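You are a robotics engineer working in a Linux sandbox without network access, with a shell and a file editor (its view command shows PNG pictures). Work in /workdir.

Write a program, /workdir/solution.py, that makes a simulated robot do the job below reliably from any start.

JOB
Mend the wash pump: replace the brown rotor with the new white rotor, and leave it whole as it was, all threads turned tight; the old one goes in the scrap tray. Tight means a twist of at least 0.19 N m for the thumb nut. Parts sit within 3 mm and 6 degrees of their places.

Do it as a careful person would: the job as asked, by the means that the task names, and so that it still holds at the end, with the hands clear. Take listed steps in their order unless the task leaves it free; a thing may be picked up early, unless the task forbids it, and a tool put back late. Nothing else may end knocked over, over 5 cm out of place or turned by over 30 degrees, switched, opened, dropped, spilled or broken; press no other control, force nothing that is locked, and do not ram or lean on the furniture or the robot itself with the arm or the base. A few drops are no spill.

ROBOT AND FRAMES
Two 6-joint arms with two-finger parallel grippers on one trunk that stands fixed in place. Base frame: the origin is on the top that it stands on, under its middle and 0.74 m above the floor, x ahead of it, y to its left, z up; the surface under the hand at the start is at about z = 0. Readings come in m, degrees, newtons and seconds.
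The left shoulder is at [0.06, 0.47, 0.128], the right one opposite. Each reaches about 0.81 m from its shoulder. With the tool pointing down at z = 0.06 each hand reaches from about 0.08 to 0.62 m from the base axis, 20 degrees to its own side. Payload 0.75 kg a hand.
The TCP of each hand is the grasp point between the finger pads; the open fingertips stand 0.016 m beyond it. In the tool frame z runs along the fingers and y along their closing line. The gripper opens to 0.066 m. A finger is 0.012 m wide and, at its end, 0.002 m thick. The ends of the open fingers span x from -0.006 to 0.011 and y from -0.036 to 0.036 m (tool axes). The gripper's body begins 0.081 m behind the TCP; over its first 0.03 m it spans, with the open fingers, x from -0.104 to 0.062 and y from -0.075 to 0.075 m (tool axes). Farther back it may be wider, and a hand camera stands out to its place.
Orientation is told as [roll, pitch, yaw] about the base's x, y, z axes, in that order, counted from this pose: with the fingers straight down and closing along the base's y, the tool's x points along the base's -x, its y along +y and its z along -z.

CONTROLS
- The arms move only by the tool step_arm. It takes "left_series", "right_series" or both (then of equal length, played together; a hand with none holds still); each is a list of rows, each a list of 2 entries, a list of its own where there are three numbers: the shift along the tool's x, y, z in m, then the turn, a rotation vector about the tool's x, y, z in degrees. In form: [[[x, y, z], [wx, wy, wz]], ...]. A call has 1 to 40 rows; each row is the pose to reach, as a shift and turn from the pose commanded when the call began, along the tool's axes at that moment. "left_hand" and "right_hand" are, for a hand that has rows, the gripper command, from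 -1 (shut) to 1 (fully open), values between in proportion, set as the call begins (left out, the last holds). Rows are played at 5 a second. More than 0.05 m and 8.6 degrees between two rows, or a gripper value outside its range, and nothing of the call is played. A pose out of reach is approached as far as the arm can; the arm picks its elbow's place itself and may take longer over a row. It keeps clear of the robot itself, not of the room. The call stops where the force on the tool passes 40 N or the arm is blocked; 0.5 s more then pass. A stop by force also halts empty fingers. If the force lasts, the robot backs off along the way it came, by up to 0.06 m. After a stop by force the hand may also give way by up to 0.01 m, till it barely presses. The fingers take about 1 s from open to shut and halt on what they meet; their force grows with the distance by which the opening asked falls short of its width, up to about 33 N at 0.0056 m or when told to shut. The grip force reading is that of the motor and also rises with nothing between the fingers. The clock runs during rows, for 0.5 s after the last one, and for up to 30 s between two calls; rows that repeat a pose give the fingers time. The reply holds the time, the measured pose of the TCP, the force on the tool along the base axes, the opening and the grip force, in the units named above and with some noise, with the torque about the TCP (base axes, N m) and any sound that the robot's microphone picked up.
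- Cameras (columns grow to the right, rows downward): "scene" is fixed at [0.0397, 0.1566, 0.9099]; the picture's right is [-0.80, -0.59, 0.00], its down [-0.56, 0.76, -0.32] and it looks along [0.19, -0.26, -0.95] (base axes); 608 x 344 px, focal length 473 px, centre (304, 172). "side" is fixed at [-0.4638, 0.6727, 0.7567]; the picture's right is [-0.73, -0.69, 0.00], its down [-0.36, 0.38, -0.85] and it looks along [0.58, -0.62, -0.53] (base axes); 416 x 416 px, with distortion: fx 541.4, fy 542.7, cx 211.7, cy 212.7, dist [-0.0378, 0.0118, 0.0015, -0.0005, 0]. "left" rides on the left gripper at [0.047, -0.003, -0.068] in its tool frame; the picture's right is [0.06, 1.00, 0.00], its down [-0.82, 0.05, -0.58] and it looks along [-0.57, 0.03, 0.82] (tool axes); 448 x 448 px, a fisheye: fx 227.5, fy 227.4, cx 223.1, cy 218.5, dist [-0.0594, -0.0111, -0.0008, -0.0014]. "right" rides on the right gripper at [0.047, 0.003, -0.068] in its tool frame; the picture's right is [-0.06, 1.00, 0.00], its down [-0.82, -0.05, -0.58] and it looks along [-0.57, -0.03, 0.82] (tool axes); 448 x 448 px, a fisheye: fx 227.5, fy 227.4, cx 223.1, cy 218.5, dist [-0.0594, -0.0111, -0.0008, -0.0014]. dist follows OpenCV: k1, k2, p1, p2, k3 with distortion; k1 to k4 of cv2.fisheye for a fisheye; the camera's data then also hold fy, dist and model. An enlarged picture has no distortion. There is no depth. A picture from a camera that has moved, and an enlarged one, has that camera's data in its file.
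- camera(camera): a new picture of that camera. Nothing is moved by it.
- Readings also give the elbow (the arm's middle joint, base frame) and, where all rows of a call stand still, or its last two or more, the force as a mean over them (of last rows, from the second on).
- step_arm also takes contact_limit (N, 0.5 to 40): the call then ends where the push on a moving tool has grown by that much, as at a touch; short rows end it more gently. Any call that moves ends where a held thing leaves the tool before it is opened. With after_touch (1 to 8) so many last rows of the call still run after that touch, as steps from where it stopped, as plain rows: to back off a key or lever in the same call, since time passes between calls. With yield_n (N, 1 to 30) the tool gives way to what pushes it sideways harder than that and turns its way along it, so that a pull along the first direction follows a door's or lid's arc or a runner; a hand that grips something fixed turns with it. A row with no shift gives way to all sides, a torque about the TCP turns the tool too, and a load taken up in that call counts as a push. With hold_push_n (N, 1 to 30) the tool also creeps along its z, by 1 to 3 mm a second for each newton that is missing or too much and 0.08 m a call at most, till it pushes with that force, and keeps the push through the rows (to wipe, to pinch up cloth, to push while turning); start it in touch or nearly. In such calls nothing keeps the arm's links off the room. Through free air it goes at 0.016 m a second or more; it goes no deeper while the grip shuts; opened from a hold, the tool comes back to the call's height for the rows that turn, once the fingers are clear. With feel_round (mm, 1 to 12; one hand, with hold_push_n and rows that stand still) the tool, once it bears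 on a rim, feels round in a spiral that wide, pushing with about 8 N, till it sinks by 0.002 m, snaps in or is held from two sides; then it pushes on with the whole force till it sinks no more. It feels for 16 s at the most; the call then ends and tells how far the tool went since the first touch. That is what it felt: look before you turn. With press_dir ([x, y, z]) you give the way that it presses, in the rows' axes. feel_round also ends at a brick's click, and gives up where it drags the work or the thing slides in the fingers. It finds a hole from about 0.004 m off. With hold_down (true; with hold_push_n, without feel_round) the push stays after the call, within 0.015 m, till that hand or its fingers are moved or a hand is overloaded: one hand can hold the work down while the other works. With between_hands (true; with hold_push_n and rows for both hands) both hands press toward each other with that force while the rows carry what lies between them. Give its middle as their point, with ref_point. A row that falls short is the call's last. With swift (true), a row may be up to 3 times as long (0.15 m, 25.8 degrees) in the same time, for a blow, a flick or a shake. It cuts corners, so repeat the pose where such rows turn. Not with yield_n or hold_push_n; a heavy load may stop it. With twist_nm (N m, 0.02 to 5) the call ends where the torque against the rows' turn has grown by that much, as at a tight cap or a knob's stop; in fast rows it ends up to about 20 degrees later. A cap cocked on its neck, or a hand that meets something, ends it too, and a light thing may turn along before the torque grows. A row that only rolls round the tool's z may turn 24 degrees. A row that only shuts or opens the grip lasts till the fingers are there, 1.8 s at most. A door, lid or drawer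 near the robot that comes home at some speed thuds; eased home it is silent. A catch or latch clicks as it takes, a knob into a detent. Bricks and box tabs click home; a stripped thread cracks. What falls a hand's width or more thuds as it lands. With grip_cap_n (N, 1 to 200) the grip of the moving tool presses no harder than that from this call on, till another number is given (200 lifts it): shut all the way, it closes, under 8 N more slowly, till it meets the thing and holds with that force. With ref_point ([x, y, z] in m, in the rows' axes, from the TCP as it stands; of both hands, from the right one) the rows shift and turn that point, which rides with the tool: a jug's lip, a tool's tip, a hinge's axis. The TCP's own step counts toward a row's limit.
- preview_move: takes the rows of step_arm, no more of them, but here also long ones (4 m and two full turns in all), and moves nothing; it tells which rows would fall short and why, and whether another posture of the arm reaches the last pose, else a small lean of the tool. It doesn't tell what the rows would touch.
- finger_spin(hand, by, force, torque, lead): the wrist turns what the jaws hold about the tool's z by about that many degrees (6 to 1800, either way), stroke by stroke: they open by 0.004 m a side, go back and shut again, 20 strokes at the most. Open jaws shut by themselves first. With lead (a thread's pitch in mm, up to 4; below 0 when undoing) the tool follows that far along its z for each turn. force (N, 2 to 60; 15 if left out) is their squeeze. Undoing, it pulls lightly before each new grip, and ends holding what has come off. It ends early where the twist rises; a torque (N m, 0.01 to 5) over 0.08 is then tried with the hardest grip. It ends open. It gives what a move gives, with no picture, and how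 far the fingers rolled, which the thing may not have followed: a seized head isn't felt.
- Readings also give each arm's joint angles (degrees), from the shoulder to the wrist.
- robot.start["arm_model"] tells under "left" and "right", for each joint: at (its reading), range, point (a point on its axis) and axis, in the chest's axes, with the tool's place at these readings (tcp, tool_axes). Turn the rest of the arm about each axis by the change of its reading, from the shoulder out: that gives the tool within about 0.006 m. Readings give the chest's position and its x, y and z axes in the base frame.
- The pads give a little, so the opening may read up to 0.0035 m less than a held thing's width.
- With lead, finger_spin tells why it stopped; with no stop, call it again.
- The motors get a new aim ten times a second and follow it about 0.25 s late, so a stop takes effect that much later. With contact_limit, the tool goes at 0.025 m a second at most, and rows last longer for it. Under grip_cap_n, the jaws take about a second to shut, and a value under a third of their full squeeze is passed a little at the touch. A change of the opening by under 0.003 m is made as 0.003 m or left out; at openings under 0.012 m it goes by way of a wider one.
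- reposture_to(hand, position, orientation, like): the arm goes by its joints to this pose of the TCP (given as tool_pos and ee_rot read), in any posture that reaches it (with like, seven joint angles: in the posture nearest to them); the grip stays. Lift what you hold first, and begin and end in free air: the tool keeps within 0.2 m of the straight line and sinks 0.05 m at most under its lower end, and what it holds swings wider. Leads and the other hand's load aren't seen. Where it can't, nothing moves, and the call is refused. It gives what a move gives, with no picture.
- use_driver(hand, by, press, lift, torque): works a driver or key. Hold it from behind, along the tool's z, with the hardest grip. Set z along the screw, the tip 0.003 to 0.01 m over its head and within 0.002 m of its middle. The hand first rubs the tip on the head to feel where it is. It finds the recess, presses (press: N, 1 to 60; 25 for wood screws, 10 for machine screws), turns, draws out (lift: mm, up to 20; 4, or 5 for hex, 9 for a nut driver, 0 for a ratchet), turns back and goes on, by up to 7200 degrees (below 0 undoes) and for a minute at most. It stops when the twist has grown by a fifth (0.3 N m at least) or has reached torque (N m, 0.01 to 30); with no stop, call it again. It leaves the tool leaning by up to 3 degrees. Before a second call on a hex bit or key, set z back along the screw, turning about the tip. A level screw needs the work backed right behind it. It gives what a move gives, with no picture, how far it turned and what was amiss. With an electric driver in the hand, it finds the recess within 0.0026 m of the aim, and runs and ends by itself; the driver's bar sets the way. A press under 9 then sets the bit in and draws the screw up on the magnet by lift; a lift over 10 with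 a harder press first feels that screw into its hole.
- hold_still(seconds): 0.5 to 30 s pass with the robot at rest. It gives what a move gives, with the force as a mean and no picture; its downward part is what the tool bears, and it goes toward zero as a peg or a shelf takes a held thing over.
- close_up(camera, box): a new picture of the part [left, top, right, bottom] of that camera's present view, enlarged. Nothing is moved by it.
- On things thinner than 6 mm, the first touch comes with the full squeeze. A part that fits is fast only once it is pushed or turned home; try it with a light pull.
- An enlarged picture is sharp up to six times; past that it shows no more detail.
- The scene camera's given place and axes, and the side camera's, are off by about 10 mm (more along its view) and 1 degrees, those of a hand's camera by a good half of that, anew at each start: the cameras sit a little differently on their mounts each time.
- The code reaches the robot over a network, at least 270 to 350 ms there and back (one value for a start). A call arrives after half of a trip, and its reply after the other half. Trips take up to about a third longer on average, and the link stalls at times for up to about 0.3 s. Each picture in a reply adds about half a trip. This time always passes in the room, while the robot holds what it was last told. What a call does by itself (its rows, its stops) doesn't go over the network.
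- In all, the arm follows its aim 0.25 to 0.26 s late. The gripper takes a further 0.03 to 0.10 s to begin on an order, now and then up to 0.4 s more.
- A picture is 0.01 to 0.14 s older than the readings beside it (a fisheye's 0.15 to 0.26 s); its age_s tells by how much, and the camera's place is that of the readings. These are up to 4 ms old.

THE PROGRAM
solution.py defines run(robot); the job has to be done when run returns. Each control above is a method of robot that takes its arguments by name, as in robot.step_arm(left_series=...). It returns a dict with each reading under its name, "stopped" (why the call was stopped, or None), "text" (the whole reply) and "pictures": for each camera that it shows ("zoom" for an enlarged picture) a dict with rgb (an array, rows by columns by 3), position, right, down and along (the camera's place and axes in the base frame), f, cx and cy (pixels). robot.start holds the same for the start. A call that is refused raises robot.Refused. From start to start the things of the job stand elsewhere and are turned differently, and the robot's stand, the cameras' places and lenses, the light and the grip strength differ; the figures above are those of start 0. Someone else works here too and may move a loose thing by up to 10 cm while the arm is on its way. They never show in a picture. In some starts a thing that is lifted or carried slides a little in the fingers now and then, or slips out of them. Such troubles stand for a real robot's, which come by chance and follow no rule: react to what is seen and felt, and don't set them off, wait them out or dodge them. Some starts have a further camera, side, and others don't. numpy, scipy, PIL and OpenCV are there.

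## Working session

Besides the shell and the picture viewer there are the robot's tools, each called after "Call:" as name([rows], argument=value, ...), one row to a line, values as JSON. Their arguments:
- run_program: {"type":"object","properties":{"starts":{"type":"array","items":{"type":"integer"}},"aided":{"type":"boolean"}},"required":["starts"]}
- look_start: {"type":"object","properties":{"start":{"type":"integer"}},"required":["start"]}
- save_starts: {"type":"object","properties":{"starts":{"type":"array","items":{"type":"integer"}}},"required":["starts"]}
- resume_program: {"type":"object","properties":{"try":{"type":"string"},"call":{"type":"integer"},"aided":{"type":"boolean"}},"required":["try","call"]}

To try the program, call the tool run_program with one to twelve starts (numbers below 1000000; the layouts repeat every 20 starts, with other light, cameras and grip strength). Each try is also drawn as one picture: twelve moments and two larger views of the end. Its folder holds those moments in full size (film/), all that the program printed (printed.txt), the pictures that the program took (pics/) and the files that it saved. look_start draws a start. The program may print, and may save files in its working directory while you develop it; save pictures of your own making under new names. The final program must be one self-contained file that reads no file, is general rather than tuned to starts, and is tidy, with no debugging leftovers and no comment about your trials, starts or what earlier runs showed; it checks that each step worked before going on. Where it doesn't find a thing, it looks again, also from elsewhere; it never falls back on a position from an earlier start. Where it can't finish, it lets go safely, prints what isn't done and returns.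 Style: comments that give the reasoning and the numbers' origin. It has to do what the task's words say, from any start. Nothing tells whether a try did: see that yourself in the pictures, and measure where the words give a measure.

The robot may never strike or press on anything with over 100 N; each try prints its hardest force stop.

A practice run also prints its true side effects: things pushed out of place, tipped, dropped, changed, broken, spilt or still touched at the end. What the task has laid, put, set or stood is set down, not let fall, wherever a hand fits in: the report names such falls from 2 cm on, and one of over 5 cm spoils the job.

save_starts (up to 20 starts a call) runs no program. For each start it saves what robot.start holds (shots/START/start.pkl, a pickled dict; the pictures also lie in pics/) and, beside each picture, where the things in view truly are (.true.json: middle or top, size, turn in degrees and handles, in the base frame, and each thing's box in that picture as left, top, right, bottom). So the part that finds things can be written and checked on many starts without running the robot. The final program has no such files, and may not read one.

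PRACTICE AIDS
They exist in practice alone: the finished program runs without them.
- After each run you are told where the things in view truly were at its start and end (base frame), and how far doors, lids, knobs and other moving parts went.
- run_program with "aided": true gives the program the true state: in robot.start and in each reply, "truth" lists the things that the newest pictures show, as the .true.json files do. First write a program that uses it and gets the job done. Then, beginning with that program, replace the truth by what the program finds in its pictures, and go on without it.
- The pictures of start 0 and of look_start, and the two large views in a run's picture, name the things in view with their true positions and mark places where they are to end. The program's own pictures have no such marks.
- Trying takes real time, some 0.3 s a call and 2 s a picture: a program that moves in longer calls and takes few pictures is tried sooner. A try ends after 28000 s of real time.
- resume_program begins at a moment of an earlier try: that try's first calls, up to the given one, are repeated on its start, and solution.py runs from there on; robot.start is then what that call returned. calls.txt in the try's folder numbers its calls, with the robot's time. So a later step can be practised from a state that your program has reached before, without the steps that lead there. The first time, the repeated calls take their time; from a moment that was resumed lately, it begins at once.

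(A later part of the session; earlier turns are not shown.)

```bash
cd /workdir && cat src/40_arm.py src/50_bench.py
```

```text
# ---------------------------------------------------------------------------
# The arms.
# ---------------------------------------------------------------------------

class Trouble(Exception):
    """A step has not worked."""


class Link:
    """The robot's calls, with the newest readings kept."""

    def __init__(self, robot):
        self.robot, self.readings = robot, robot.start

    def call(self, name, **arguments):
        try:
            reply = getattr(self.robot, name)(**arguments)
        except self.robot.Refused as refusal:
            raise Trouble(f"the robot has refused a call: {refusal}") from None
        if "left_tool_pos" in reply:
            self.readings = reply
        return reply


class Chain:
    """The arm as its motors report it. The third of the seven joints is a dummy."""

    JOINTS = [0, 1, 3, 4, 5, 6]

    def __init__(self, start, side):
        model, chest = start["arm_model"][side], 1000 * np.array(start["chest position"])
        self.at = np.array(model["at"])[self.JOINTS]
        self.range = np.array(model["range"])[self.JOINTS]
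        self.points = 1000 * np.array(model["point"])[self.JOINTS] + chest
        self.axes = unit(np.array(model["axis"])[self.JOINTS])
        self.home = pose(1000 * np.array(model["tcp"]) + chest, turn(turn_vector(np.array(model["tool_axes"]).T)))

    def solve(self, angles):
        """The tool's pose, and its shift and turn per degree of each joint."""
        link, points, axes = np.eye(4), [], []
        for point, axis, angle in zip(self.points, self.axes, angles - self.at):
            points.append(carry(link, point))
            axes.append(link[:3, :3] @ axis)
            spin = turn(axis * angle)
            link = link @ pose(point - spin @ point, spin)
        tool = link @ self.home
        return tool, np.vstack([np.radians(np.cross(axes, tool[:3, 3] - np.array(points))).T, np.array(axes).T])

    def angles_for(self, target, angles, tool_at=None):
        """Joint angles near the given ones that bring the tool to target, and the miss that is left."""
        for _ in range(30):
            tool, slopes = self.solve(angles)
            miss = gap(target, tool_at(angles) if tool_at else tool)
            if length(miss) < 0.003:
                break
            step = np.linalg.solve(slopes.T @ slopes + 0.002 * np.eye(6), slopes.T @ miss)
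            angles = np.clip(angles + step * min(1, 25 / np.abs(step).max()), *self.range.T)
        return angles, length(miss)


# How far each joint's command can change before friction lets it move (degrees).
DEAD_BAND = np.array([0.45, 0.8, -0.85, 0.25, 0.35, 0.4])
# A shake that dies away from twice the dead band leaves each joint in its middle.
WIGGLE = np.linspace(2.0, 0.55, 22) * (-1) ** np.arange(22)

# What is not known of an arm at first, one standard deviation: six joint offsets,
# the sag at shoulder and elbow, where it stands, how its camera sits about the
# fingertips, and a last trim that holds only near the newest picture.
DOUBTS = np.array([2.5, 0.6, 0.6, 3, 2, 2.5, 0.4, 0.3, 25, 25, 1.5,
                   0.3, 0.3, 0.4, 0.4, 0.4, 0.15, 0.5, 0.5, 0.5, 0.12, 0.12, 0.12])
TRIM = slice(17, 23)


class Arm:
    """One arm. Its poses are true ones, in the frame that the pump's plate fixes.

    The motors' readings are off by millimetres and degrees, but smoothly so. A
    Kalman filter learns the errors from each picture of the plate, and between
    pictures the corrected readings are good to a few tenths of a millimetre.
    """

    def __init__(self, link, side):
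        self.link, self.side = link, side
        self.chain = Chain(link.robot.start, side)
        first = link.robot.start["pictures"][side]
        self.grey = bench_grey(first["rgb"])
        self.lens = Picture(first, self.grey)
        self.told_mount = inverse(self.reported()) @ self.lens.told
        self.finger_mount = self.told_mount
        self.errors, self.covariance = np.zeros(len(DOUBTS)), np.diag(DOUBTS ** 2)
        self.aim = self.reported()   # the commanded pose, from which rows are counted
        self.droop = np.zeros(6)     # what to add to the joints' command so that they arrive
        self.held = None
        self.learnt = False

    # --- readings ---

    def reading(self, name):
        return self.link.readings[f"{self.side}_{name}"]

    def reported(self):
        axes = Rotation.from_euler("xyz", self.reading("ee_rot"), degrees=True).as_matrix()
        return pose(1000 * np.array(self.reading("tool_pos")), axes @ FINGERS_DOWN)

    def angles(self, reported=None):
        rounded = np.array(self.reading("joint angles"))[Chain.JOINTS]
        return self.chain.angles_for(self.reported() if reported is None else reported, rounded)[0]

    @property
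    def width(self):
        return 1000 * self.reading("width")

    @property
    def tool(self):
        return self.tool_at(self.angles())

    @property
    def shoulder(self):
        return self.chain.points[1] + self.errors[8:11]

    # --- the true arm ---

    def tool_at(self, angles, errors=None):
        errors = self.errors if errors is None else errors
        levers = self.chain.solve(angles)[1][2, 1:3] / 6   # about 1 at the usual reach
        tool = self.chain.solve(angles + errors[:6] + np.r_[0, errors[6:8] * levers, 0, 0, 0])[0]
        return bridged(shifted(tool, errors[8:11]), errors[TRIM])

    def mount(self, errors=None):
        """The camera's pose in the tool's frame."""
        errors = self.errors if errors is None else errors
        return pose((0, 0, TIP)) @ nudge(errors[11:17]) @ pose((0, 0, -TIP)) @ self.finger_mount

    def outward(self, place):
        """The bearing of a place from the shoulder: at that yaw the wrist is in the middle of its range."""
        return np.degrees(np.arctan2(place[1] - self.shoulder[1], place[0] - self.shoulder[0]))

    def wound(self, tool):
        """A tool's yaw, counted so that it never jumps within the wrist's range."""
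        middle = self.outward(tool[:3, 3])
        return (yaw_of(swing(tool[:3, 2], -UP) @ tool[:3, :3]) - middle + 180) % 360 - 180 + middle

    def angles_for(self, target):
        """Joint angles for a true pose."""
        swung = self.outward(target[:3, 3]) - self.outward(self.chain.home[:3, 3])
        seed = self.chain.at.copy()
        seed[0] += swung / self.chain.axes[0, 2]
        seed[5] += (self.wound(target) - yaw_of(self.chain.home) - swung) / np.sign(self.chain.axes[5, 2])
        angles, miss = self.chain.angles_for(target, seed, self.tool_at)
        if miss > 0.1:
            raise Trouble(f"a place is out of the {self.side} arm's reach")
        return angles

    def reaches(self, target):
        """Whether a pose can be taken with elbow and wrist well bent and every joint off its stops."""
        wrist = length(carry(target, (0, 0, -105)) - self.shoulder)
        if not 170 < wrist < 588 or abs(self.wound(target) - self.outward(target[:3, 3])) > 158:
            return False
        try:
            angles = self.angles_for(target)
        except Trouble:
            return False
        return angles[4] > 15 and np.abs(angles[:, None] - self.chain.range).min() > 6

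    def learn(self, picture, plate, fit):
        """Update the errors from a fit of the plate, whose pose is known."""
        self.errors[TRIM] = 0
        self.covariance[TRIM, :] = self.covariance[:, TRIM] = 0
        self.covariance[TRIM, TRIM] = np.diag(DOUBTS[TRIM] ** 2)

        def miss(errors):
            camera = self.tool_at(picture.angles, errors) @ self.mount(errors)
            return six_of(inverse(fit.view) @ inverse(camera) @ plate.pose)

        noise = 2 * fit.covariance + np.diag([0.05, 0.05, 0.1, 0.03, 0.03, 0.03]) ** 2
        errors = self.errors
        for _ in range(3):
            now = miss(errors)
            slopes = np.stack([(miss(errors + 0.01 * e) - now) / 0.01 for e in np.eye(len(errors))], 1)
            gain = self.covariance @ slopes.T @ np.linalg.inv(slopes @ self.covariance @ slopes.T + noise)
            errors = self.errors - gain @ (now + slopes @ (self.errors - errors))
        self.errors, self.covariance = errors, self.covariance - gain @ slopes @ self.covariance
        self.learnt = True

    # --- the hand's camera ---

    def picture(self, points=None):
        """The whole fisheye view, or an enlargement that just holds the points."""
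        if points is None:
            data = self.link.call("camera", camera=self.side)["pictures"][self.side]
            self.grey = bench_grey(data["rgb"])
        else:
            box = self.box_for(carry(inverse(self.tool @ self.mount()), points))
            data = self.link.call("close_up", camera=self.side, box=box)["pictures"]["zoom"]
        picture = Picture(data, self.grey)
        picture.angles = self.angles(picture.told @ inverse(self.told_mount))
        picture.pose, picture.hand = self.tool_at(picture.angles) @ self.mount(), (self.mount(), self.width)
        return picture

    def box_for(self, points):
        """The fisheye box whose undistorted enlargement spans points in the camera's frame."""
        flat = np.clip(points[:, :2] / np.maximum(points[:, 2:], 1), -1.45, 1.45)
        middle, half = (flat.max(0) + flat.min(0)) / 2, max(np.ptp(flat, axis=0).max() / 2, 0.16)
        wanted = np.clip([middle - half, middle + half], -1.45, 1.45)
        box = self.lens.pixels(np.c_[wanted, [1, 1]])
        for _ in range(15):
            rim = np.stack(np.meshgrid(*np.linspace(*box, 5).T), -1).reshape(-1, 2)
            rays = self.lens.rays(rim)
            flat = rays[:, :2] / rays[:, 2:]
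            spanned = np.array([flat.min(0), flat.max(0)])
            box += 0.5 * self.lens.focal * (np.arctan(wanted) - np.arctan(spanned))
        box[1] = np.maximum(box[1], box[0] + 20)
        return [int(v) for v in np.clip(np.rint(box), 0, self.lens.size).ravel()]

    # --- moves ---

    def send(self, rows, **options):
        """Play rows of shift and turn, 5 a second. Tells why the call was stopped, if it was."""
        series = [[(row[:3] / 1000).tolist(), row[3:].tolist()] for row in rows]
        reply = self.link.call("step_arm", **{f"{self.side}_series": series}, **options)
        self.aim = self.aim @ nudge(rows[-1])
        if reply["stopped"]:
            self.aim = self.reported()
        elif "out of reach" in reply["text"]:   # then the robot's command has stayed behind as well
            self.aim = self.chain.solve(self.angles() + self.droop)[0]
        if self.held:
            self.held.pose = self.tool @ self.held.grip
        return reply["stopped"]

    def play(self, commands, **options):
        stopped = self.send([six_of(inverse(self.aim) @ command) for command in commands], **options)
        if stopped:
            raise Trouble(f"the {self.side} arm was stopped: {stopped}")
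        if self.held and self.width < 2 * self.held.radius - 8:
            raise Trouble(f"the {self.held.name} has slipped out of the fingers")

    def between(self, start, end, share):
        """A pose on the straight way; yaw and lean are blended apart, so that the wrist stays in its range."""
        leans = np.array([turn_vector(swing(-UP, tool[:3, 2])) for tool in (start, end)])
        weights = np.array([1 - share, share])
        level = pointing_down(weights @ [start[:3, 3], end[:3, 3]], weights @ [self.wound(start), self.wound(end)])
        return bridged(level, np.r_[0, 0, 0, weights @ leans])

    def move(self, *targets, speed=130.0, spin=38.0):
        """Go through true poses in straight lines, to within the friction's few millimetres."""
        commands, last = [], self.aim
        for target in targets:
            end = self.chain.solve(self.angles_for(target) + self.droop)[0]
            step = gap(self.between(last, end, 0.1), last)
            count = int(np.ceil(50 * max(length(step[:3]) / speed, length(step[3:]) / spin) + 0.01))
            commands += [self.between(last, end, share) for share in np.arange(1, count + 1) / count] + [end]
            last = end
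        for first in range(0, len(commands), 20):   # 20 rows turn by less than half a turn
            self.play(commands[first:first + 20])
        if length(gap(last, self.reported())[:3]) > 40:
            raise Trouble(f"the {self.side} arm has not got where it was sent")

    def shake_to(self, target, strength=1.0):
        """Go to a near pose with a dying shake, which undoes the joints' friction."""
        angles = self.angles_for(target)
        start = self.chain.angles_for(self.aim, self.angles())[0]
        end = angles + self.droop
        shares = np.minimum(1, np.arange(1, len(WIGGLE) + 2) / 8)
        commands = [self.chain.solve(start + share * (end - start) + strength * shake * DEAD_BAND)[0]
                    for share, shake in zip(shares, np.r_[WIGGLE, 0])]
        self.play(commands)
        return angles - self.angles()

    def glide(self, target, speed=20.0):
        """A short straight move with the friction made up for: good to about a millimetre sideways."""
        angles = self.angles_for(target)
        start, end = self.chain.angles_for(self.aim, self.angles())[0], angles + self.droop
        way = length(self.chain.solve(end)[0][:3, 3] - self.aim[:3, 3])
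        count = int(np.clip(2 * np.ceil(2.5 * way / speed), 4, 38))
        lead = 0.45 * np.abs(DEAD_BAND) * np.clip((end - start) / 0.15, -1, 1)
        path = [start + (end - start) * (k + 1) / count + lead + 0.7 * (-1) ** k * DEAD_BAND for k in range(count)]
        self.play([self.chain.solve(joints)[0] for joints in path + [end]])

    def settle(self, target, within=0.8, height=2.0, point=(0, 0, TIP), tries=7):
        """Bring a point of the tool to its place in free air; tells the sideways miss."""
        if length(gap(target, self.tool)) > 15:
            self.move(target)
        for attempt in range(tries):
            self.droop += (0.7 if attempt == 0 else 0.45) * self.shake_to(target)
            miss = carry(target, point) - carry(self.tool, point)
            if length(miss[:2]) < within * (1 + 0.1 * attempt) and abs(miss[2]) < height * (1 + 0.1 * attempt):
                break
        return length(miss[:2])

    def jaws(self, width):
        """The argument that sets the opening; 0 shuts the fingers on what they meet, with about 33 N."""
        return {f"{self.side}_hand": float(np.clip(width / 33 - 1, -1, 1))}

    def fingers(self, width):
        if width == 0 or abs(width - self.width) > 3:
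            self.send(np.zeros((6, 6)), **self.jaws(width))

    def roll(self, by, pace, width=None, rise=0.0, **options):
        """Turn the wrist alone, counterclockwise from above, by pace degrees a row; first set the fingers if asked."""
        shares = np.linspace(0, 1, int(np.ceil(abs(by) / pace)) + 1)[1:]
        if width is not None:
            shares, options = np.r_[np.zeros(4), shares], {**options, **self.jaws(width)}
        return self.send([share * np.array([0, 0, -rise, 0, 0, -by]) for share in shares], **options)


# ---------------------------------------------------------------------------
# What stands where on the bench.
# ---------------------------------------------------------------------------

CELL = 4.0
CORNER = np.array([-200.0, -560.0])
GRID = np.dstack([*np.meshgrid(CORNER[0] + CELL * np.arange(230), CORNER[1] + CELL * np.arange(281), indexing="ij"),
                  np.zeros((230, 281))])


def disc(radius):
    size = int(np.ceil(radius / CELL))
    return (np.hypot(*np.mgrid[-size:size + 1, -size:size + 1]) <= radius / CELL).astype(np.uint8)


def mean_within(image, radius):
    return cv2.filter2D(image, -1, disc(radius) / np.float32(disc(radius).sum()))


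def plan_of(picture, tint, height):
    """Where a colour lies, as a plan of the bench, for things at a height or a plan of heights."""
    values, seen = picture.read(picture.tint(tint), GRID + np.multiply.outer(height, UP))
    return values * seen


def find_pump(picture):
    """The plate's pose from its colours alone: the red coil with the long yellow label beside it."""
    marks = [("yellow", [(-67, y, 8) for y in np.arange(-46, 47, 4.0)], 1),
             ("yellow", [(-67, y, 8) for y in (-66, -60, 60, 66)] + [(-86, y, 0) for y in (-40, -20, 0, 20, 40)], -1),
             ("red", [(x, y, 42) for x in (-48, -42, -36) for y in (-18, -9, 0, 9, 18)], 1),
             ("red", [(x, y, 42) for x in (-58, -42) for y in (-27, 27)] + [(-62, 0, 42)], -1)]
    places = GRID[mean_within(plan_of(picture, "red", 42), 12) > 0.35] * (1, 1, 0)
    tints = {name: picture.tint(name) for name in ("yellow", "red")}
    yaws = np.arange(-180, 180, 3.0)
    if not len(places):
        return None
    places = places[np.argsort(np.hypot(places[:, 0] - 250, places[:, 1]))[:1500]]
    scores = np.ones((len(yaws), len(places)))
    for row, yaw in zip(scores, yaws):
        for name, points, sign in marks:
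            values, seen = picture.read(tints[name], places[:, None] + (np.array(points) + (42, 0, 0)) @ turn([0, 0, yaw]).T)
            row *= (values * seen).mean(1) if sign > 0 else 1 - (values * seen).mean(1)
    if scores.max() < 0.25:
        return None
    first = np.unravel_index(np.argmax(scores), scores.shape)
    turned = (yaws - yaws[first[0]] + 180) % 360 - 180
    good = (scores > 0.85 * scores.max()) & (np.abs(turned)[:, None] < 15) & (np.linalg.norm(places - places[first[1]], axis=1) < 15)
    rows, columns = np.nonzero(good)
    return upright(places[columns].mean(0), yaws[first[0]] + turned[rows].mean()) @ pose((42, 0, 0))


def find_tray(picture):
    """The middle of the tray's floor: the tray is the one large yellow thing, 150 x 110 mm."""
    yellow = cv2.morphologyEx((plan_of(picture, "yellow", 25) > 0.5).astype(np.uint8), cv2.MORPH_CLOSE, disc(10))
    for contour in cv2.findContours(yellow, cv2.RETR_EXTERNAL, cv2.CHAIN_APPROX_SIMPLE)[0]:
        (column, row), sides, _ = cv2.minAreaRect(contour)
        if np.abs(CELL * (np.sort(sides) + 1) - (110, 150)).max() < 25 and cv2.contourArea(contour) > 0.6 * np.prod(sides):
            return np.r_[CORNER + CELL * np.array([row, column]), 4.0]
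    return None


def find_leaflet(picture):
    """The leaflet's pose, from the bright paper along its foot and its sides. It faces the robot."""
    slope = np.array([np.sin(np.radians(27)), 0, np.cos(np.radians(27))])
    rim = np.array([(0, y, 0) for y in np.arange(-200, 201, 20)]
                   + [up * slope + (0, y, 0) for up in np.arange(15, 200, 30) for y in (-210, 210)])
    inward = np.array([slope if point[2] == 0 else (0, -np.sign(point[1]), 0) for point in rim])
    light = np.log(cv2.GaussianBlur(picture.mixes[..., LIGHT], (0, 0), 1.0) + 0.05)
    places = GRID[115:205, 80:222].reshape(-1, 3)
    best, most = None, 0.3
    for yaw in np.arange(-30, 30.1, 1.5):
        (paper, seen), (bench, _) = (picture.read(light, places[:, None] + (rim + step * inward) @ turn([0, 0, yaw]).T)
                                     for step in (6, -6))
        scores = np.where(seen, np.clip((paper - bench) / 0.2, -1, 1), 0).mean(1)
        if scores.max() > most:
            best, most = upright(places[np.argmax(scores)], yaw), scores.max()
    return best


def spots_like(picture, part, tops):
    """Places where a patch of a part's colour and size lies on the bench or the pump, the likeliest first."""
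    heights, radius = tops + part.heart, part.solids[0][4]
    plan = plan_of(picture, part.tints[0], heights)
    inner = mean_within(cv2.morphologyEx(plan, cv2.MORPH_CLOSE, disc(radius / 2)), 0.8 * radius)
    ring = np.rint(circle((0, 0, 0), (part.span + 14) / CELL, 1, count=12)[:, :2]).astype(int)
    ground = np.max([plan_of(picture, "grey", heights), plan_of(picture, "yellow", heights), tops > 0], 0)
    ground = mean_within(ground * (1 - plan), 5)
    scores = cv2.GaussianBlur(inner * np.mean([np.roll(ground, step, (0, 1)) for step in ring], 0) ** 2, (0, 0), 1.0)
    peaks = (scores == cv2.dilate(scores, disc(2 * radius))) & (scores > 0.08) & (inner > 0.2)
    spots = GRID[peaks] + np.outer(heights[peaks], UP)
    far = 0 if part.lost_at is None else np.linalg.norm((spots - part.lost_at)[:, :2], axis=1)
    return spots[np.argsort(-scores[peaks] / (1 + (far / 200) ** 2))]   # what falls bounces 150 mm at times


def likely_poses(picture, part, spot, supports):
    """The few distinct poses whose silhouettes best cover a part's colours in an enlarged picture.

    The part is tried in every attitude, along the ray to the spot, resting at each height of supports.
    """
    size, reach = picture.size // 4, 14
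    colour = cv2.resize(part.colours(picture), size, interpolation=cv2.INTER_AREA)
    clear = picture.clear(picture.rays(4 * np.dstack(np.meshgrid(*map(np.arange, size))) + 1.5))
    target = np.pad((2 * colour - 1) * clear, reach)
    skin, eye, camera = part.skin() - part.heart * UP, picture.pose[:3, 3], inverse(picture.pose)
    trials = []
    for axes in part.attitudes():
        for height in supports - (skin @ axes[2]).min():
            trial = camera @ pose(eye + (spot - eye) * (height - eye[2]) / (spot - eye)[2], axes)
            shape = np.zeros(size[::-1], np.float32)
            for rim in np.split(np.int32(4 * (picture.pixels(carry(trial, skin)) - 1.5)), len(part.solids)):
                cv2.fillConvexPoly(shape, cv2.convexHull(rim), 1, shift=4)
            _, score, _, shift = cv2.minMaxLoc(cv2.matchTemplate(target, shape, cv2.TM_CCORR))
            trials.append((score, trial, 4.0 * (np.array(shift) - reach)))
    poses = []
    for _, trial, shift in sorted(trials, key=lambda trial: -trial[0]):
        place = length(trial[:3, 3]) * picture.rays(picture.pixels(trial[:3, 3]) + shift)
        poses.append(picture.pose @ pose(place, trial[:3, :3]) @ pose(-part.heart * UP))
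    # Silhouettes say little about tilt, so the best of each way to rest on a flat top are always given.
    groups = [poses] + [[guess for guess in poses if abs(tilt_of(guess) - tilt) < 1] for tilt in part.rests]
    return [guesses[k] for guesses in groups for k in part.distinct(guesses, 5)]


class Bench:
    """The things whose shapes are known, and a map of whatever else is in the way."""

    def __init__(self, things):
        self.things = things
        self.bare, self.clutter = np.zeros((2, *GRID.shape[:2]), bool)
        self.heights = np.zeros(GRID.shape[:2])

    def known(self, ignore=()):
        return [thing for thing in self.things if thing.pose is not None and thing not in ignore]

    def hides(self, points, eye, ignore=(), margin=1.0):
        covered = np.zeros(len(points), bool)
        for thing in self.known(ignore):
            local = carry(inverse(thing.pose), np.vstack([eye, points]))
            solids = [(*spine, radius + margin, low, high) for *spine, radius, low, high in thing.solids]
            covered |= hidden(local[1:], local[0], solids)
        return covered

    def tops(self):
        """A plan of the heights of the things on which a part could come to lie."""
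        tops = np.zeros(GRID.shape[:2], np.float32)
        for thing in self.known():
            near = np.linalg.norm(GRID - thing.pose[:3, 3] * (1, 1, 0), axis=-1) < min(thing.span, 110)
            for height in range(6, 120, 4):
                inside = distances(carry(inverse(thing.pose), GRID[near] + height * UP), thing.solids) < 0
                tops[near] = np.maximum(tops[near], inside * (height + 2))
        return tops

    def survey(self, picture):
        """Map what a wide picture shows within some 50 degrees of straight down."""
        eye = picture.pose[:3, 3]
        slope = np.abs(cv2.GaussianBlur(picture.mixes[..., LIGHT], (0, 0), 0.8) - cv2.GaussianBlur(picture.mixes[..., LIGHT], (0, 0), 2.5))
        plain, seen = picture.read(picture.tint("grey") * (slope < 0.06), GRID)
        seen &= np.linalg.norm(GRID - eye, axis=-1) < 1.6 * eye[2]
        shown = ~self.hides(GRID[seen], eye, margin=5)
        self.bare[seen], self.clutter[seen] = shown & (plain[seen] > 0.5), shown & (plain[seen] <= 0.5)
        # The tray and the block, the only other things about, are 30 mm high.
        self.heights = 30.0 * cv2.morphologyEx(self.clutter.astype(np.uint8), cv2.MORPH_OPEN, np.ones((2, 2), np.uint8))

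    def room(self, arm, tool, width, ignore=(), load=None):
        """The least gap between a hand, with the points of its load, and everything else."""
        local = hand_points(width)
        points, pads = carry(tool, local), np.where(local[:, 2] < -55, 8.0, 0.0)
        wrist = carry(tool, (0, 0, -170))
        forearm = np.linspace(wrist, np.r_[arm.shoulder[:2], wrist[2]], 40)[:24]
        points, pads = np.vstack([points, forearm]), np.r_[pads, np.full(len(forearm), 55.0)]
        if load is not None:
            points, pads = np.vstack([points, carry(tool, load)]), np.r_[pads, np.zeros(len(load))]
        cells = np.clip(np.rint((points[:, :2] - CORNER) / CELL).astype(int), 0, np.array(GRID.shape[:2]) - 1)
        gaps = points[:, 2] - self.heights[cells[:, 0], cells[:, 1]]
        for thing in self.known(ignore):
            near = np.linalg.norm(points[:, :2] - thing.pose[:2, 3], axis=1) < thing.span + 80
            if near.any():
                gaps[near] = np.minimum(gaps[near], distances(carry(inverse(thing.pose), points[near]), thing.solids))
        return (gaps - pads).min()

    def free_places(self, part, near):
        """Places of bare bench with room for a part and the fingers, the nearest first."""
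        taken = cv2.morphologyEx((~self.bare).astype(np.uint8), cv2.MORPH_OPEN, np.ones((2, 2), np.uint8))
        places = GRID[::4, ::4][CELL * cv2.distanceTransform(1 - taken, cv2.DIST_L2, 3)[::4, ::4] > part.span + 15]
        for thing in self.known([part]):
            places = places[distances(carry(inverse(thing.pose), places + 5 * UP), thing.solids) > part.span + 35]
        return places[np.argsort(np.linalg.norm(places[:, :2] - near[:2], axis=1))]
```

```bash
cd /workdir && cat src/60_job.py
```

```text
# ---------------------------------------------------------------------------
# Looking and moving about.
# ---------------------------------------------------------------------------

SPINS = [0] + [sign * spin for spin in range(15, 181, 15) for sign in (1, -1)][:-1]
LEANS = (0, 12, 24, -12, 35, -24)
SLANT = 47   # any farther from upright, and the hand's camera or body meets the bench
ROOM = 4.0   # the gap that is enough for a careful move; a quick one keeps four times that


def raised(tool, by):
    return shifted(tool, by * UP)


def box_about(place, half):
    return np.asarray(place) + half * np.array([[x, y, 0] for x in (-1, 1) for y in (-1, 1)])


class Crew:
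    """Both arms and what they know of the bench. One arm works while the other waits at its side."""

    def __init__(self, robot):
        self.link = Link(robot)
        self.left, self.right = Arm(self.link, "left"), Arm(self.link, "right")
        self.plate, self.motor = Plate("plate"), Motor("motor")
        self.mast = Thing("mast", np.eye(4))
        self.mast.solids = [(0, 0, 0, 0, 52, 0, 60), (0, 0, 0, 0, 22, 60, 900)]
        self.leaflet = Leaflet("leaflet")
        self.bench = Bench([self.plate, self.motor, self.mast, self.leaflet])
        self.working = None

    # --- moving ---

    def room(self, arm, tool, width=None, ignore=(), loaded=True):
        if any(thing.pose is None and thing.lost_at is not None for thing in self.bench.things):
            tool = raised(tool, -60)   # a lost part may stand on top of anything
        load = carry(arm.held.grip, arm.held.skin()) if arm.held and loaded else None
        return self.bench.room(arm, tool, width or arm.width, [arm.held, *ignore], load)

    def choose(self, arm, tools, width=None, ignore=(), lift=0.0, enough=ROOM):
        """The first of some poses that is in reach and has room, or else the roomiest; and its room."""
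        best, most = None, -np.inf
        for tool in tools:
            room = self.room(arm, tool, width, ignore, loaded=False)
            if room > most + 0.5 and arm.reaches(tool) and (not lift or arm.reaches(raised(tool, lift))):
                best, most = tool, room
                if room >= enough:
                    break
        return best, most

    def travel(self, arm, target):
        """Go up, across and down, no higher than needed. Round the mast the way leads nearer the shoulder."""
        def above(tool, height, nearer):
            tool = raised(tool, max(0.0, height - tool[2, 3]))
            inward = unit((arm.shoulder - tool[:3, 3]) * (1, 1, 0))
            for step in range(nearer, 300, 20):
                if arm.reaches(shifted(tool, step * inward)):
                    return shifted(tool, step * inward)
            return tool

        def tightest(start, end):
            count = 2 + int(max(length(gap(end, start)[:3]) / 12, abs(arm.wound(end) - arm.wound(start)) / 8))
            return min(self.room(arm, arm.between(start, end, share)) for share in np.linspace(0, 1, count))

        start, best, most = arm.tool, None, -np.inf
        wanted = min(4 * ROOM, max(ROOM, min(self.room(arm, raised(tool, 60)) for tool in (start, target)) - 2))
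        floor = max(start[2, 3], target[2, 3])
        for nearer, height in [(nearer, floor + extra) for nearer in (0, 60, 140) for extra in (0, 25, 50, 80, 120, 170)]:
            route = [above(start, height, 0), above(start, height, nearer), above(target, height, nearer), above(target, height, 0)]
            room = min(tightest(*leg) for leg in zip(route, route[1:]))
            if room > most + 1:
                best, most = route, room
            if room >= wanted:
                break
        if most < -ROOM:
            raise Trouble(f"the {arm.side} arm has no clear way")
        route = [start] + best + [target]
        arm.move(*[end for before, end in zip(route, route[1:]) if length(gap(end, before)) > 2 or end is target])

    def rest_pose(self, arm):
        return pointing_down((arm.shoulder[0] + 240, arm.shoulder[1], 240))

    def use(self, arm):
        if self.working not in (None, arm):
            self.travel(self.working, self.rest_pose(self.working))
        self.working = arm
        if not arm.learnt:
            self.calibrate(arm)
        return arm

    def look_at(self, arm, place, height=150.0, aside=35.0, spin=0):
        """Bring the camera over a place: a little short of it, so that the sides of things show too."""
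        def tools(distance):
            for lean in LEANS:
                for offset in SPINS[:13] if lean else SPINS:
                    ahead = turn([0, 0, arm.outward(place) + spin + offset])
                    axes = ahead @ turn([0, -lean, 0]) @ FINGERS_DOWN
                    eye = place + ahead @ turn([0, -lean, 0]) @ (-aside, 0, distance)
                    yield pose(eye - axes @ arm.mount()[:3, 3], axes)

        for extra in (0, 35, 70, 110):
            tool, room = self.choose(arm, tools(height + extra), enough=4 * ROOM)
            if room >= 0:
                break
        else:
            raise Trouble(f"the {arm.side} hand cannot get over a place to look at it")
        if not arm.held:
            arm.fingers(66)
        self.travel(arm, tool)

    # --- looking ---

    def fit(self, arm, picture, thing, guess, slack, reach=0, depths=(0,)):
        """Fit a thing's outline, less what the fingers and the other things hide of it."""
        def outline(view):
            eye = inverse(view)[:3, 3]
            rows = thing.outline(eye)
            rows = rows[~behind_fingers(carry(arm.mount() @ view, np.vstack([eye, rows[:, :3]])), arm.width)]
            in_room = carry(guess, np.vstack([eye, rows[:, :3]]))
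            return rows[~self.bench.hides(in_room[1:], in_room[0], [thing, self.plate], 0.5)]

        fit = best_fit(picture, outline, inverse(picture.pose) @ guess, slack, reach, depths, thing.rough)
        fit.pose = picture.pose @ thing.refined(picture, fit.view)
        return fit

    def sight(self, arm, thing, slack, reach=25, depths=(0,), least=0.5):
        """Look closely at a thing where it should be, and note where it is. Tells whether it is there."""
        picture = arm.picture(carry(thing.pose, thing.skin(5)))
        fit = self.fit(arm, picture, thing, thing.pose, slack, reach, depths)
        if fit.share < least or fit.count < 15:
            return False
        thing.pose = fit.pose
        return True

    def see_plate(self, arm, guess=None):
        """Correct the arm's idea of its pose by the plate. Tells whether the plate was seen well."""
        guess = self.plate.pose if guess is None else guess
        picture = arm.picture(carry(guess, box_about((0, 0, 8), 78)))
        fit = self.fit(arm, picture, self.plate, guess, [15, 15, 15, 4, 4, 4], 60, (0, -10, 10, -20, 20))
        if fit.share < 0.6 or fit.count < 50:
            return False
        arm.learn(picture, self.plate, fit)
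        return True

    def see_pump(self, arm):
        self.see_plate(arm)
        self.sight(arm, self.motor, [0.7, 0.7, 0.1, 0.05, 0.05, 0.8], 0)

    def survey(self, arm):
        picture = arm.picture()
        self.bench.survey(picture)
        return picture

    def scene_picture(self):
        data = self.link.call("camera", camera="scene")["pictures"]["scene"]
        picture = Picture(data, bench_grey(data["rgb"]))
        if self.leaflet.pose is None:
            self.leaflet.pose = find_leaflet(picture)
        return picture

    def nearer_arm(self, place):
        return min((self.left, self.right), key=lambda arm: length(arm.shoulder - place))

    def overlook(self, arm, place):
        """A wide picture from on high, taken as near a place as the arm gets with ease."""
        away = (place - arm.shoulder) * (1, 1, 0)
        self.look_at(arm, arm.shoulder * (1, 1, 0) + unit(away) * np.clip(length(away), 220, 510), 330, 0)
        return self.survey(arm)

    def wide_pictures(self):
        """Ever more views of the bench: the working hand's, the fixed camera's, then both hands' from on high."""
        if self.working:
            yield self.survey(self.working)
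            self.travel(self.working, self.rest_pose(self.working))
        yield self.scene_picture()
        for place in np.array([(250, 200, 0), (250, -200, 0), (280, 20, 0), (80, 230, 0), (80, -230, 0), (350, 400, 0)]):
            arm = self.nearer_arm(place)
            if self.plate.pose is not None:
                self.use(arm)
            elif self.working:
                self.travel(self.working, self.rest_pose(self.working))
            self.working = arm
            yield self.overlook(arm, place)

    def set_up(self):
        """Move the arms out of the fixed camera's view and find the pump, which fixes the frame."""
        for arm in (self.left, self.right):
            arm.fingers(66)
            arm.move(shifted(self.rest_pose(arm), max(0.0, arm.tool[2, 3] - 240) * UP), self.rest_pose(arm))
        for picture in self.wide_pictures():
            self.plate.pose = self.motor.pose = find_pump(picture)
            if self.plate.pose is not None:
                return
        raise Trouble("the pump is nowhere to be seen")

    def calibrate(self, arm):
        """Find where the camera sits on the hand, then learn the arm's errors from views of the plate."""
        for turned in (0, 60, -60, 120):
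            self.travel(arm, self.rest_pose(arm) @ upright((0, 0, 0), turned))
            picture = arm.picture(carry(arm.tool, [(x, y, TIP - 5) for x in (-15, 20) for y in (-50, 50)]))
            fit = best_fit(picture, lambda view: finger_outline(arm.width), inverse(arm.told_mount),
                           [8, 8, 8, 0.5, 0.5, 0.5], 60, (0, -8, 8, -16, 16))
            if fit.share > 0.75:
                arm.finger_mount = inverse(fit.view)
                break
        else:
            raise Trouble(f"the {arm.side} camera does not show the fingers")
        views = 0
        for height, aside, spin in ((290, 40, 0), (230, 110, 0), (240, 10, 70), (240, 10, -70), (300, 80, 40), (200, 40, 0)):
            if views < 4:
                self.look_at(arm, self.plate.pose[:3, 3], height, aside, spin)
                views += self.see_plate(arm, None if arm.learnt else find_pump(arm.picture()))
                if arm.learnt:
                    self.survey(arm)
        if views < 2:
            raise Trouble(f"the {arm.side} camera does not show the pump's plate")
        self.mast.pose = pose(np.mean([each.errors[8:11] for each in (self.left, self.right) if each.learnt], axis=0))
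```

```bash
cd /workdir && sed -n 1,290p src/70_mend.py
```

```text
# ---------------------------------------------------------------------------
# The job.
# ---------------------------------------------------------------------------

STROKE = 300.0    # of the wrist's 340 degrees
PITCH = 1.0       # the studs are M6
NUT_DOWN = 90.0   # the height of a nut's foot on the housing
NUT_WAIST = 3.0   # on a stud the fingertips go this near a nut's foot: the pads are wider farther up
TIGHT = 0.3       # N m: the 0.19 asked for, and three times the noise of the reading


class Repair(Crew):

    def __init__(self, robot):
        super().__init__(robot)
        self.nuts = [Nut("first thumb nut"), Nut("second thumb nut")]
        self.housing, self.ring = Housing("housing"), Ring("diffuser ring")
        self.old_rotor, self.new_rotor = Rotor("brown rotor", "tan"), Rotor("white rotor", "white", "black")
        self.bench.things += self.nuts + [self.housing, self.ring, self.old_rotor, self.new_rotor]
        self.tray = None
        self.drag = []   # the wrist's torque readings after turning freely: its own friction
        for nut, stud in zip(self.nuts, STUDS):
            nut.stud, nut.twist = stud, 0.0

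    # --- finding parts ---

    def seat_of(self, part):
        return self.motor.pose @ pose((0, getattr(part, "stud", 0), part.seat))

    def on_pump(self, part):
        return np.abs(carry(inverse(self.plate.pose), part.middle)[:2]).max() < 70 and part.middle[2] > 45

    def on_stud(self, part):
        return isinstance(part, Nut) and part.stands and length((part.middle - self.seat_of(part)[:3, 3])[:2]) < 3

    def owner(self, part, place):
        """The right arm alone reaches the tray. The left is nearer the pump and has the bare side of the bench."""
        return self.right if part is self.old_rotor else self.nearer_arm(place) if part is self.new_rotor else self.left

    def arm_for(self, part, place):
        """The part's owner, unless it has to stretch or to reach past the mast."""
        arm = self.owner(part, place)
        past_mast = distances(self.mast.pose[None, :3, 3], [(*arm.shoulder[:2], *place[:2], 80, -99, 99)])[0] < 0
        at_pump = length((place - self.plate.pose[:3, 3])[:2]) < 60
        return arm if at_pump or not (past_mast or length((place - arm.shoulder)[:2]) > 560) else self.nearer_arm(place)

    def recheck(self, arm, part):
        if self.on_pump(part):
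            self.see_pump(arm)
        tilt = 1 if part.stands else 4
        return self.sight(arm, part, [4, 4, 3, tilt, tilt, 4], depths=(0, -5, 5))

    def spots(self, picture, part):
        """Where a part's colour shows, except on its twin, the mast and the leaflet."""
        spots = spots_like(picture, part, self.bench.tops())
        for twin in self.bench.known([part]):
            if type(twin) is type(part):
                spots = spots[np.linalg.norm((spots - twin.middle)[:, :2], axis=1) > 1.3 * part.radius]
        others = [thing for thing in self.bench.things if thing not in (self.mast, self.leaflet)]
        return spots[~self.bench.hides(spots, picture.pose[:3, 3], others, 3)]

    def judge(self, arm, picture, part, guesses):
        """Fit guesses and give each a worth: edges that match, less those that do not, weighed by the colour inside."""
        colours, fits = part.colours(picture), []
        for guess in guesses:
            on_end = abs(guess[2, 2]) > 0.999
            fit = self.fit(arm, picture, part, guess, [6, 6, 4] + ([1, 1, 10] if on_end else [8, 8, 8]), 30)
            inside, seen = picture.read(colours, carry(fit.pose, part.skin(-3)))
            fit.colour = (inside * seen).sum() / max(1, seen.sum())
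            fit.worth = fit.count * (2 - 1 / max(fit.share * fit.colour ** 0.5, 0.01)) * (1.15 if on_end else 1)
            fits.append(fit)
        return fits

    def identify(self, arm, part, place, guesses=None):
        """Whether the part lies near a place, as seen from two sides; if so its pose is noted."""
        self.look_at(arm, place, 160)
        if guesses:
            self.see_pump(arm)
        else:
            spots = [spot for spot in self.spots(arm.picture(), part) if length((spot - place)[:2]) < 45]
            if not spots:
                return False
            place = spots[0]
        picture = arm.picture(box_about(place, part.span + 22))
        guesses = guesses or likely_poses(picture, part, place, np.unique([0, place[2] - part.heart]))
        firsts = sorted([fit for fit in self.judge(arm, picture, part, guesses) if fit.share > 0.4 and fit.colour > 0.4],
                        key=lambda fit: -fit.worth)
        firsts = [firsts[k] for k in part.distinct([fit.pose for fit in firsts], 4)]
        if not firsts:
            return False
        place = carry(firsts[0].pose, part.heart * UP)
        self.look_at(arm, place, 160, 75, 80)
        seconds = self.judge(arm, arm.picture(box_about(place, part.span + 22)), part, [fit.pose for fit in firsts])
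        note("identify", part.name, place, *[f"| t{tilt_of(a.pose):.0f} y{yaw_of(a.pose):.0f} z{a.pose[2, 3]:.0f} {a.share:.2f}/{b.share:.2f} c{a.colour:.2f}/{b.colour:.2f} {a.worth + b.worth:.0f}" for a, b in zip(firsts, seconds)])
        first, second = max(zip(firsts, seconds), key=lambda pair: pair[0].worth + pair[1].worth)
        if first.share + second.share < 1.1:
            return False
        part.pose = second.pose
        return True

    def search(self, part):
        """Look for a part: back in its seat, round where it was lost, then all over the bench."""
        pictures, tried = self.wide_pictures(), []
        if part.lost_at is not None:
            arm, seat = self.use(self.arm_for(part, part.lost_at)), self.seat_of(part)
            if length((part.lost_at - seat[:3, 3])[:2]) < 40 and self.identify(
                    arm, part, carry(seat, part.heart * UP), [raised(seat, up) for up in np.arange(0, part.entry + 5, 8)]):
                return
            self.overlook(arm, part.lost_at)
        for picture in pictures:
            spots = [spot for spot in self.spots(picture, part) if all(length((spot - old)[:2]) > 20 for old in tried)]
            for spot in [spot for spot in spots if 170 < length(self.arm_for(part, spot).shoulder - spot) < 680][:3]:
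                tried.append(spot)
                if self.identify(self.use(self.arm_for(part, spot)), part, spot):
                    return
        raise Trouble(f"the {part.name} is nowhere to be seen")

    def find(self, part):
        """Bring an arm over a part and measure where it is now. Gives that arm."""
        for _ in range(3):
            if part.pose is None:
                self.search(part)
            arm = self.use(self.arm_for(part, part.middle))
            self.look_at(arm, part.top)
            if self.recheck(arm, part):
                if not self.on_pump(part):
                    self.survey(arm)
                return arm
            part.lose()
        raise Trouble(f"the {part.name} cannot be made out")

    # --- picking up and setting down ---

    def opening(self, part):
        return min(66.0, 2 * part.radius + 11)

    def clearance(self, tool, part):
        """How far a hand has to rise for its fingertips to be well over a part."""
        return part.top[2] - carry(tool, (0, 0, TIP))[2] + 16

    def poses_for(self, arm, goal, hold, exact=False, wound=0.0):
        """The tool's poses that bring a part to a goal; unless exact, at any spin of the part."""
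        if exact:
            return [goal @ hold]
        natural = arm.outward(goal[:3, 3]) + wound - arm.wound(goal @ hold)
        return [goal @ upright((0, 0, 0), natural + spin) @ hold for spin in SPINS]

    def plan_hold(self, arm, part, goal):
        """How to take a part that stands, so that the hand has room both where it is and where it has to go."""
        best, most = None, -ROOM
        width, lift = self.opening(part), part.entry + 35
        natural = arm.outward(part.middle) - yaw_of(part.pose)
        spins = [0, 180, 30, -30, 150, -150, 90, -90] if part is self.housing else [natural + spin for spin in SPINS]
        for lean in LEANS:
            for spin in spins:
                hold = part.hold(lean, spin)
                room = self.choose(arm, [part.level @ hold], width, [part], lift)[1]
                if goal is not None and room > most:
                    room = min(room, self.choose(arm, self.poses_for(arm, goal, hold, part.symmetry), width, [part], lift)[1])
                if room > most + 0.5:
                    best, most = part.level @ hold, room
                if most >= ROOM:
                    return best
        if best is None and goal is None:
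            raise Trouble(f"there is no room to take the {part.name}")
        return self.plan_hold(arm, part, None) if best is None else best

    def plan_righting(self, arm, part):
        """How to take a fallen part: slanting toward its top, so that slanting the other way stands it up.

        That turns it by a right angle at most, so a part on its head is first laid on its side.
        """
        def tools():
            for lean in sorted(range(-180, 181, 4), key=lambda lean: (max(abs(lean), 36), abs(abs(lean) - tilt_of(part.pose) / 2))):
                for spin in SPINS:
                    tool = part.pose @ part.hold(lean, level + spin + 180 * (lean > 0))
                    short = max(0.0, 2.5 - lowest_tip(tool, width))
                    if tilt_of(tool) > 180 - SLANT and short < 6:
                        yield raised(tool, short)

        level = np.degrees(np.arctan2(part.pose[2, 1], part.pose[2, 0]))   # at this spin the fingers close along a level line
        width = self.opening(part)
        tool, room = self.choose(arm, tools(), width, lift=60, enough=2)
        if room < -ROOM:
            raise Trouble(f"there is no room to take the fallen {part.name}")
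        return tool

    def straddle(self, arm, part, tool):
        """Bring the open fingers round a part, with a last look on the way in case it has been moved."""
        over = raised(tool, self.clearance(tool, part))
        arm.fingers(self.opening(part))
        self.travel(arm, over)
        arm.settle(over, 2.5, 4)
        before = part.middle
        if not self.recheck(arm, part):
            raise Trouble(f"the {part.name} is no longer where it was")
        tool = shifted(tool, part.middle - before)
        arm.glide(tool)
        arm.settle(tool)

    def grasp(self, arm, part):
        arm.fingers(0)
        if abs(arm.width - 2 * part.radius + 0.8) > 2.5:
            raise Trouble(f"the fingers have not closed on the {part.name}")
        arm.held, part.grip = part, inverse(arm.tool) @ part.pose

    def lift(self, arm, part):
        """Draw a part straight up till it is free of its guides, and see how it sits in the fingers."""
        start = arm.tool
        for height in (12, part.entry + 22) if self.on_pump(part) else (25,):
            arm.glide(raised(start, height))
            if arm.tool[2, 3] < start[2, 3] + height - 9:
                arm.glide(start)
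                self.release(arm, part)
                raise Trouble(f"the {part.name} does not come free")
        self.feel(arm)

    def feel(self, arm):
        """Measure how the held part sits in the fingers, where it may have slid or swung."""
        part = arm.held
        if not (self.sight(arm, part, [2, 2, 4, 3, 3, 2], 40, (0, 6, 12)) or self.sight(arm, part, [4, 4, 6, 12, 12, 6], 70, (0, 8, 16))):
            return False
        part.grip = inverse(arm.tool) @ part.pose
        return True

    def release(self, arm, part):
        arm.held = None
        arm.fingers(self.opening(part))
        arm.glide(raised(arm.tool, self.clearance(arm.tool, part) + 2), 30)

    def set_down(self, arm, tool):
        """Lower the held part to where the tool's pose puts it on a flat top, and let go."""
        def bottom(tool):
            return carry(tool @ part.grip, part.skin())[:, 2].min()

        part = arm.held
        goal, floor = tool @ part.grip, bottom(tool)
        self.travel(arm, raised(tool, 35))
        self.feel(arm)
        if tilt_of(tool @ part.grip) > tilt_of(goal) + 8:
            raise Trouble(f"the {part.name} has swung in the fingers")
        tool = raised(tool, floor - bottom(tool))
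        arm.move(raised(tool, 14), speed=60)
        arm.settle(raised(tool, 10), 3, 2.5)
        arm.glide(raised(tool, -4), 12)
        if bottom(arm.tool) > floor + 7:
            raise Trouble(f"something is in the way under the {part.name}")
        self.release(arm, part)
        if tilt_of(goal) > 5:   # it has toppled one way or the other
            part.lose()

    def parking(self):
        """The middle of where parts are put down: between the pump and the left shoulder."""
        pump = self.plate.pose[:3, 3]
        return pump + 170 * unit((self.left.shoulder + (150, 0, 0) - pump) * (1, 1, 0))

    def park(self, arm):
        """Put the held part on bare bench where its owner can take it, upright if the grip allows."""
        part, width = arm.held, self.opening(arm.held)
        places = self.bench.free_places(part, self.parking() if arm is self.left is self.owner(part, part.middle) else part.middle)
        places = [place for place in places if 200 < length(place - arm.shoulder) < 640
                  and self.arm_for(part, place) is self.owner(part, place)]
        for slant in (SLANT - 2, SLANT - 8, 25, 10):
            hold = part.landing(slant) @ inverse(part.grip)
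            for place in places[:120:1 if part.lean < 10 else 3]:
                tools = self.poses_for(arm, upright(place), hold)
                if part.stands:   # unturned, it can be put back just as it was taken
                    tools = [upright(place, yaw_of(part.pose)) @ hold] + ([] if part.symmetry and slant > 30 else tools)
                enough = np.clip(lowest_tip(tools[0], width) - 0.5, 0, ROOM)
                tool, room = self.choose(arm, tools, width, lift=60, enough=enough)
                if room >= enough:
                    return self.set_down(arm, tool)
        raise Trouble(f"there is no free place for the {part.name}")

    def seat(self, arm, wound=0.0):
        """Lower the held part into the pump, with the wrist wound as asked where the part's spin is free.

        Tells whether that can be done as the part is held.
        """
        part = arm.held
        options = self.poses_for(arm, self.seat_of(part), inverse(part.grip), part.symmetry, wound)
        tool, room = self.choose(arm, options, self.opening(part), lift=part.entry + 35)
        if room < -ROOM:
            return False
        spin = yaw_of(inverse(self.seat_of(part)) @ tool @ part.grip)
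        self.travel(arm, raised(tool, part.entry + 32))
        for attempt in range(5):
            arm.settle(raised(tool, part.entry + 32), 3, 4)
```

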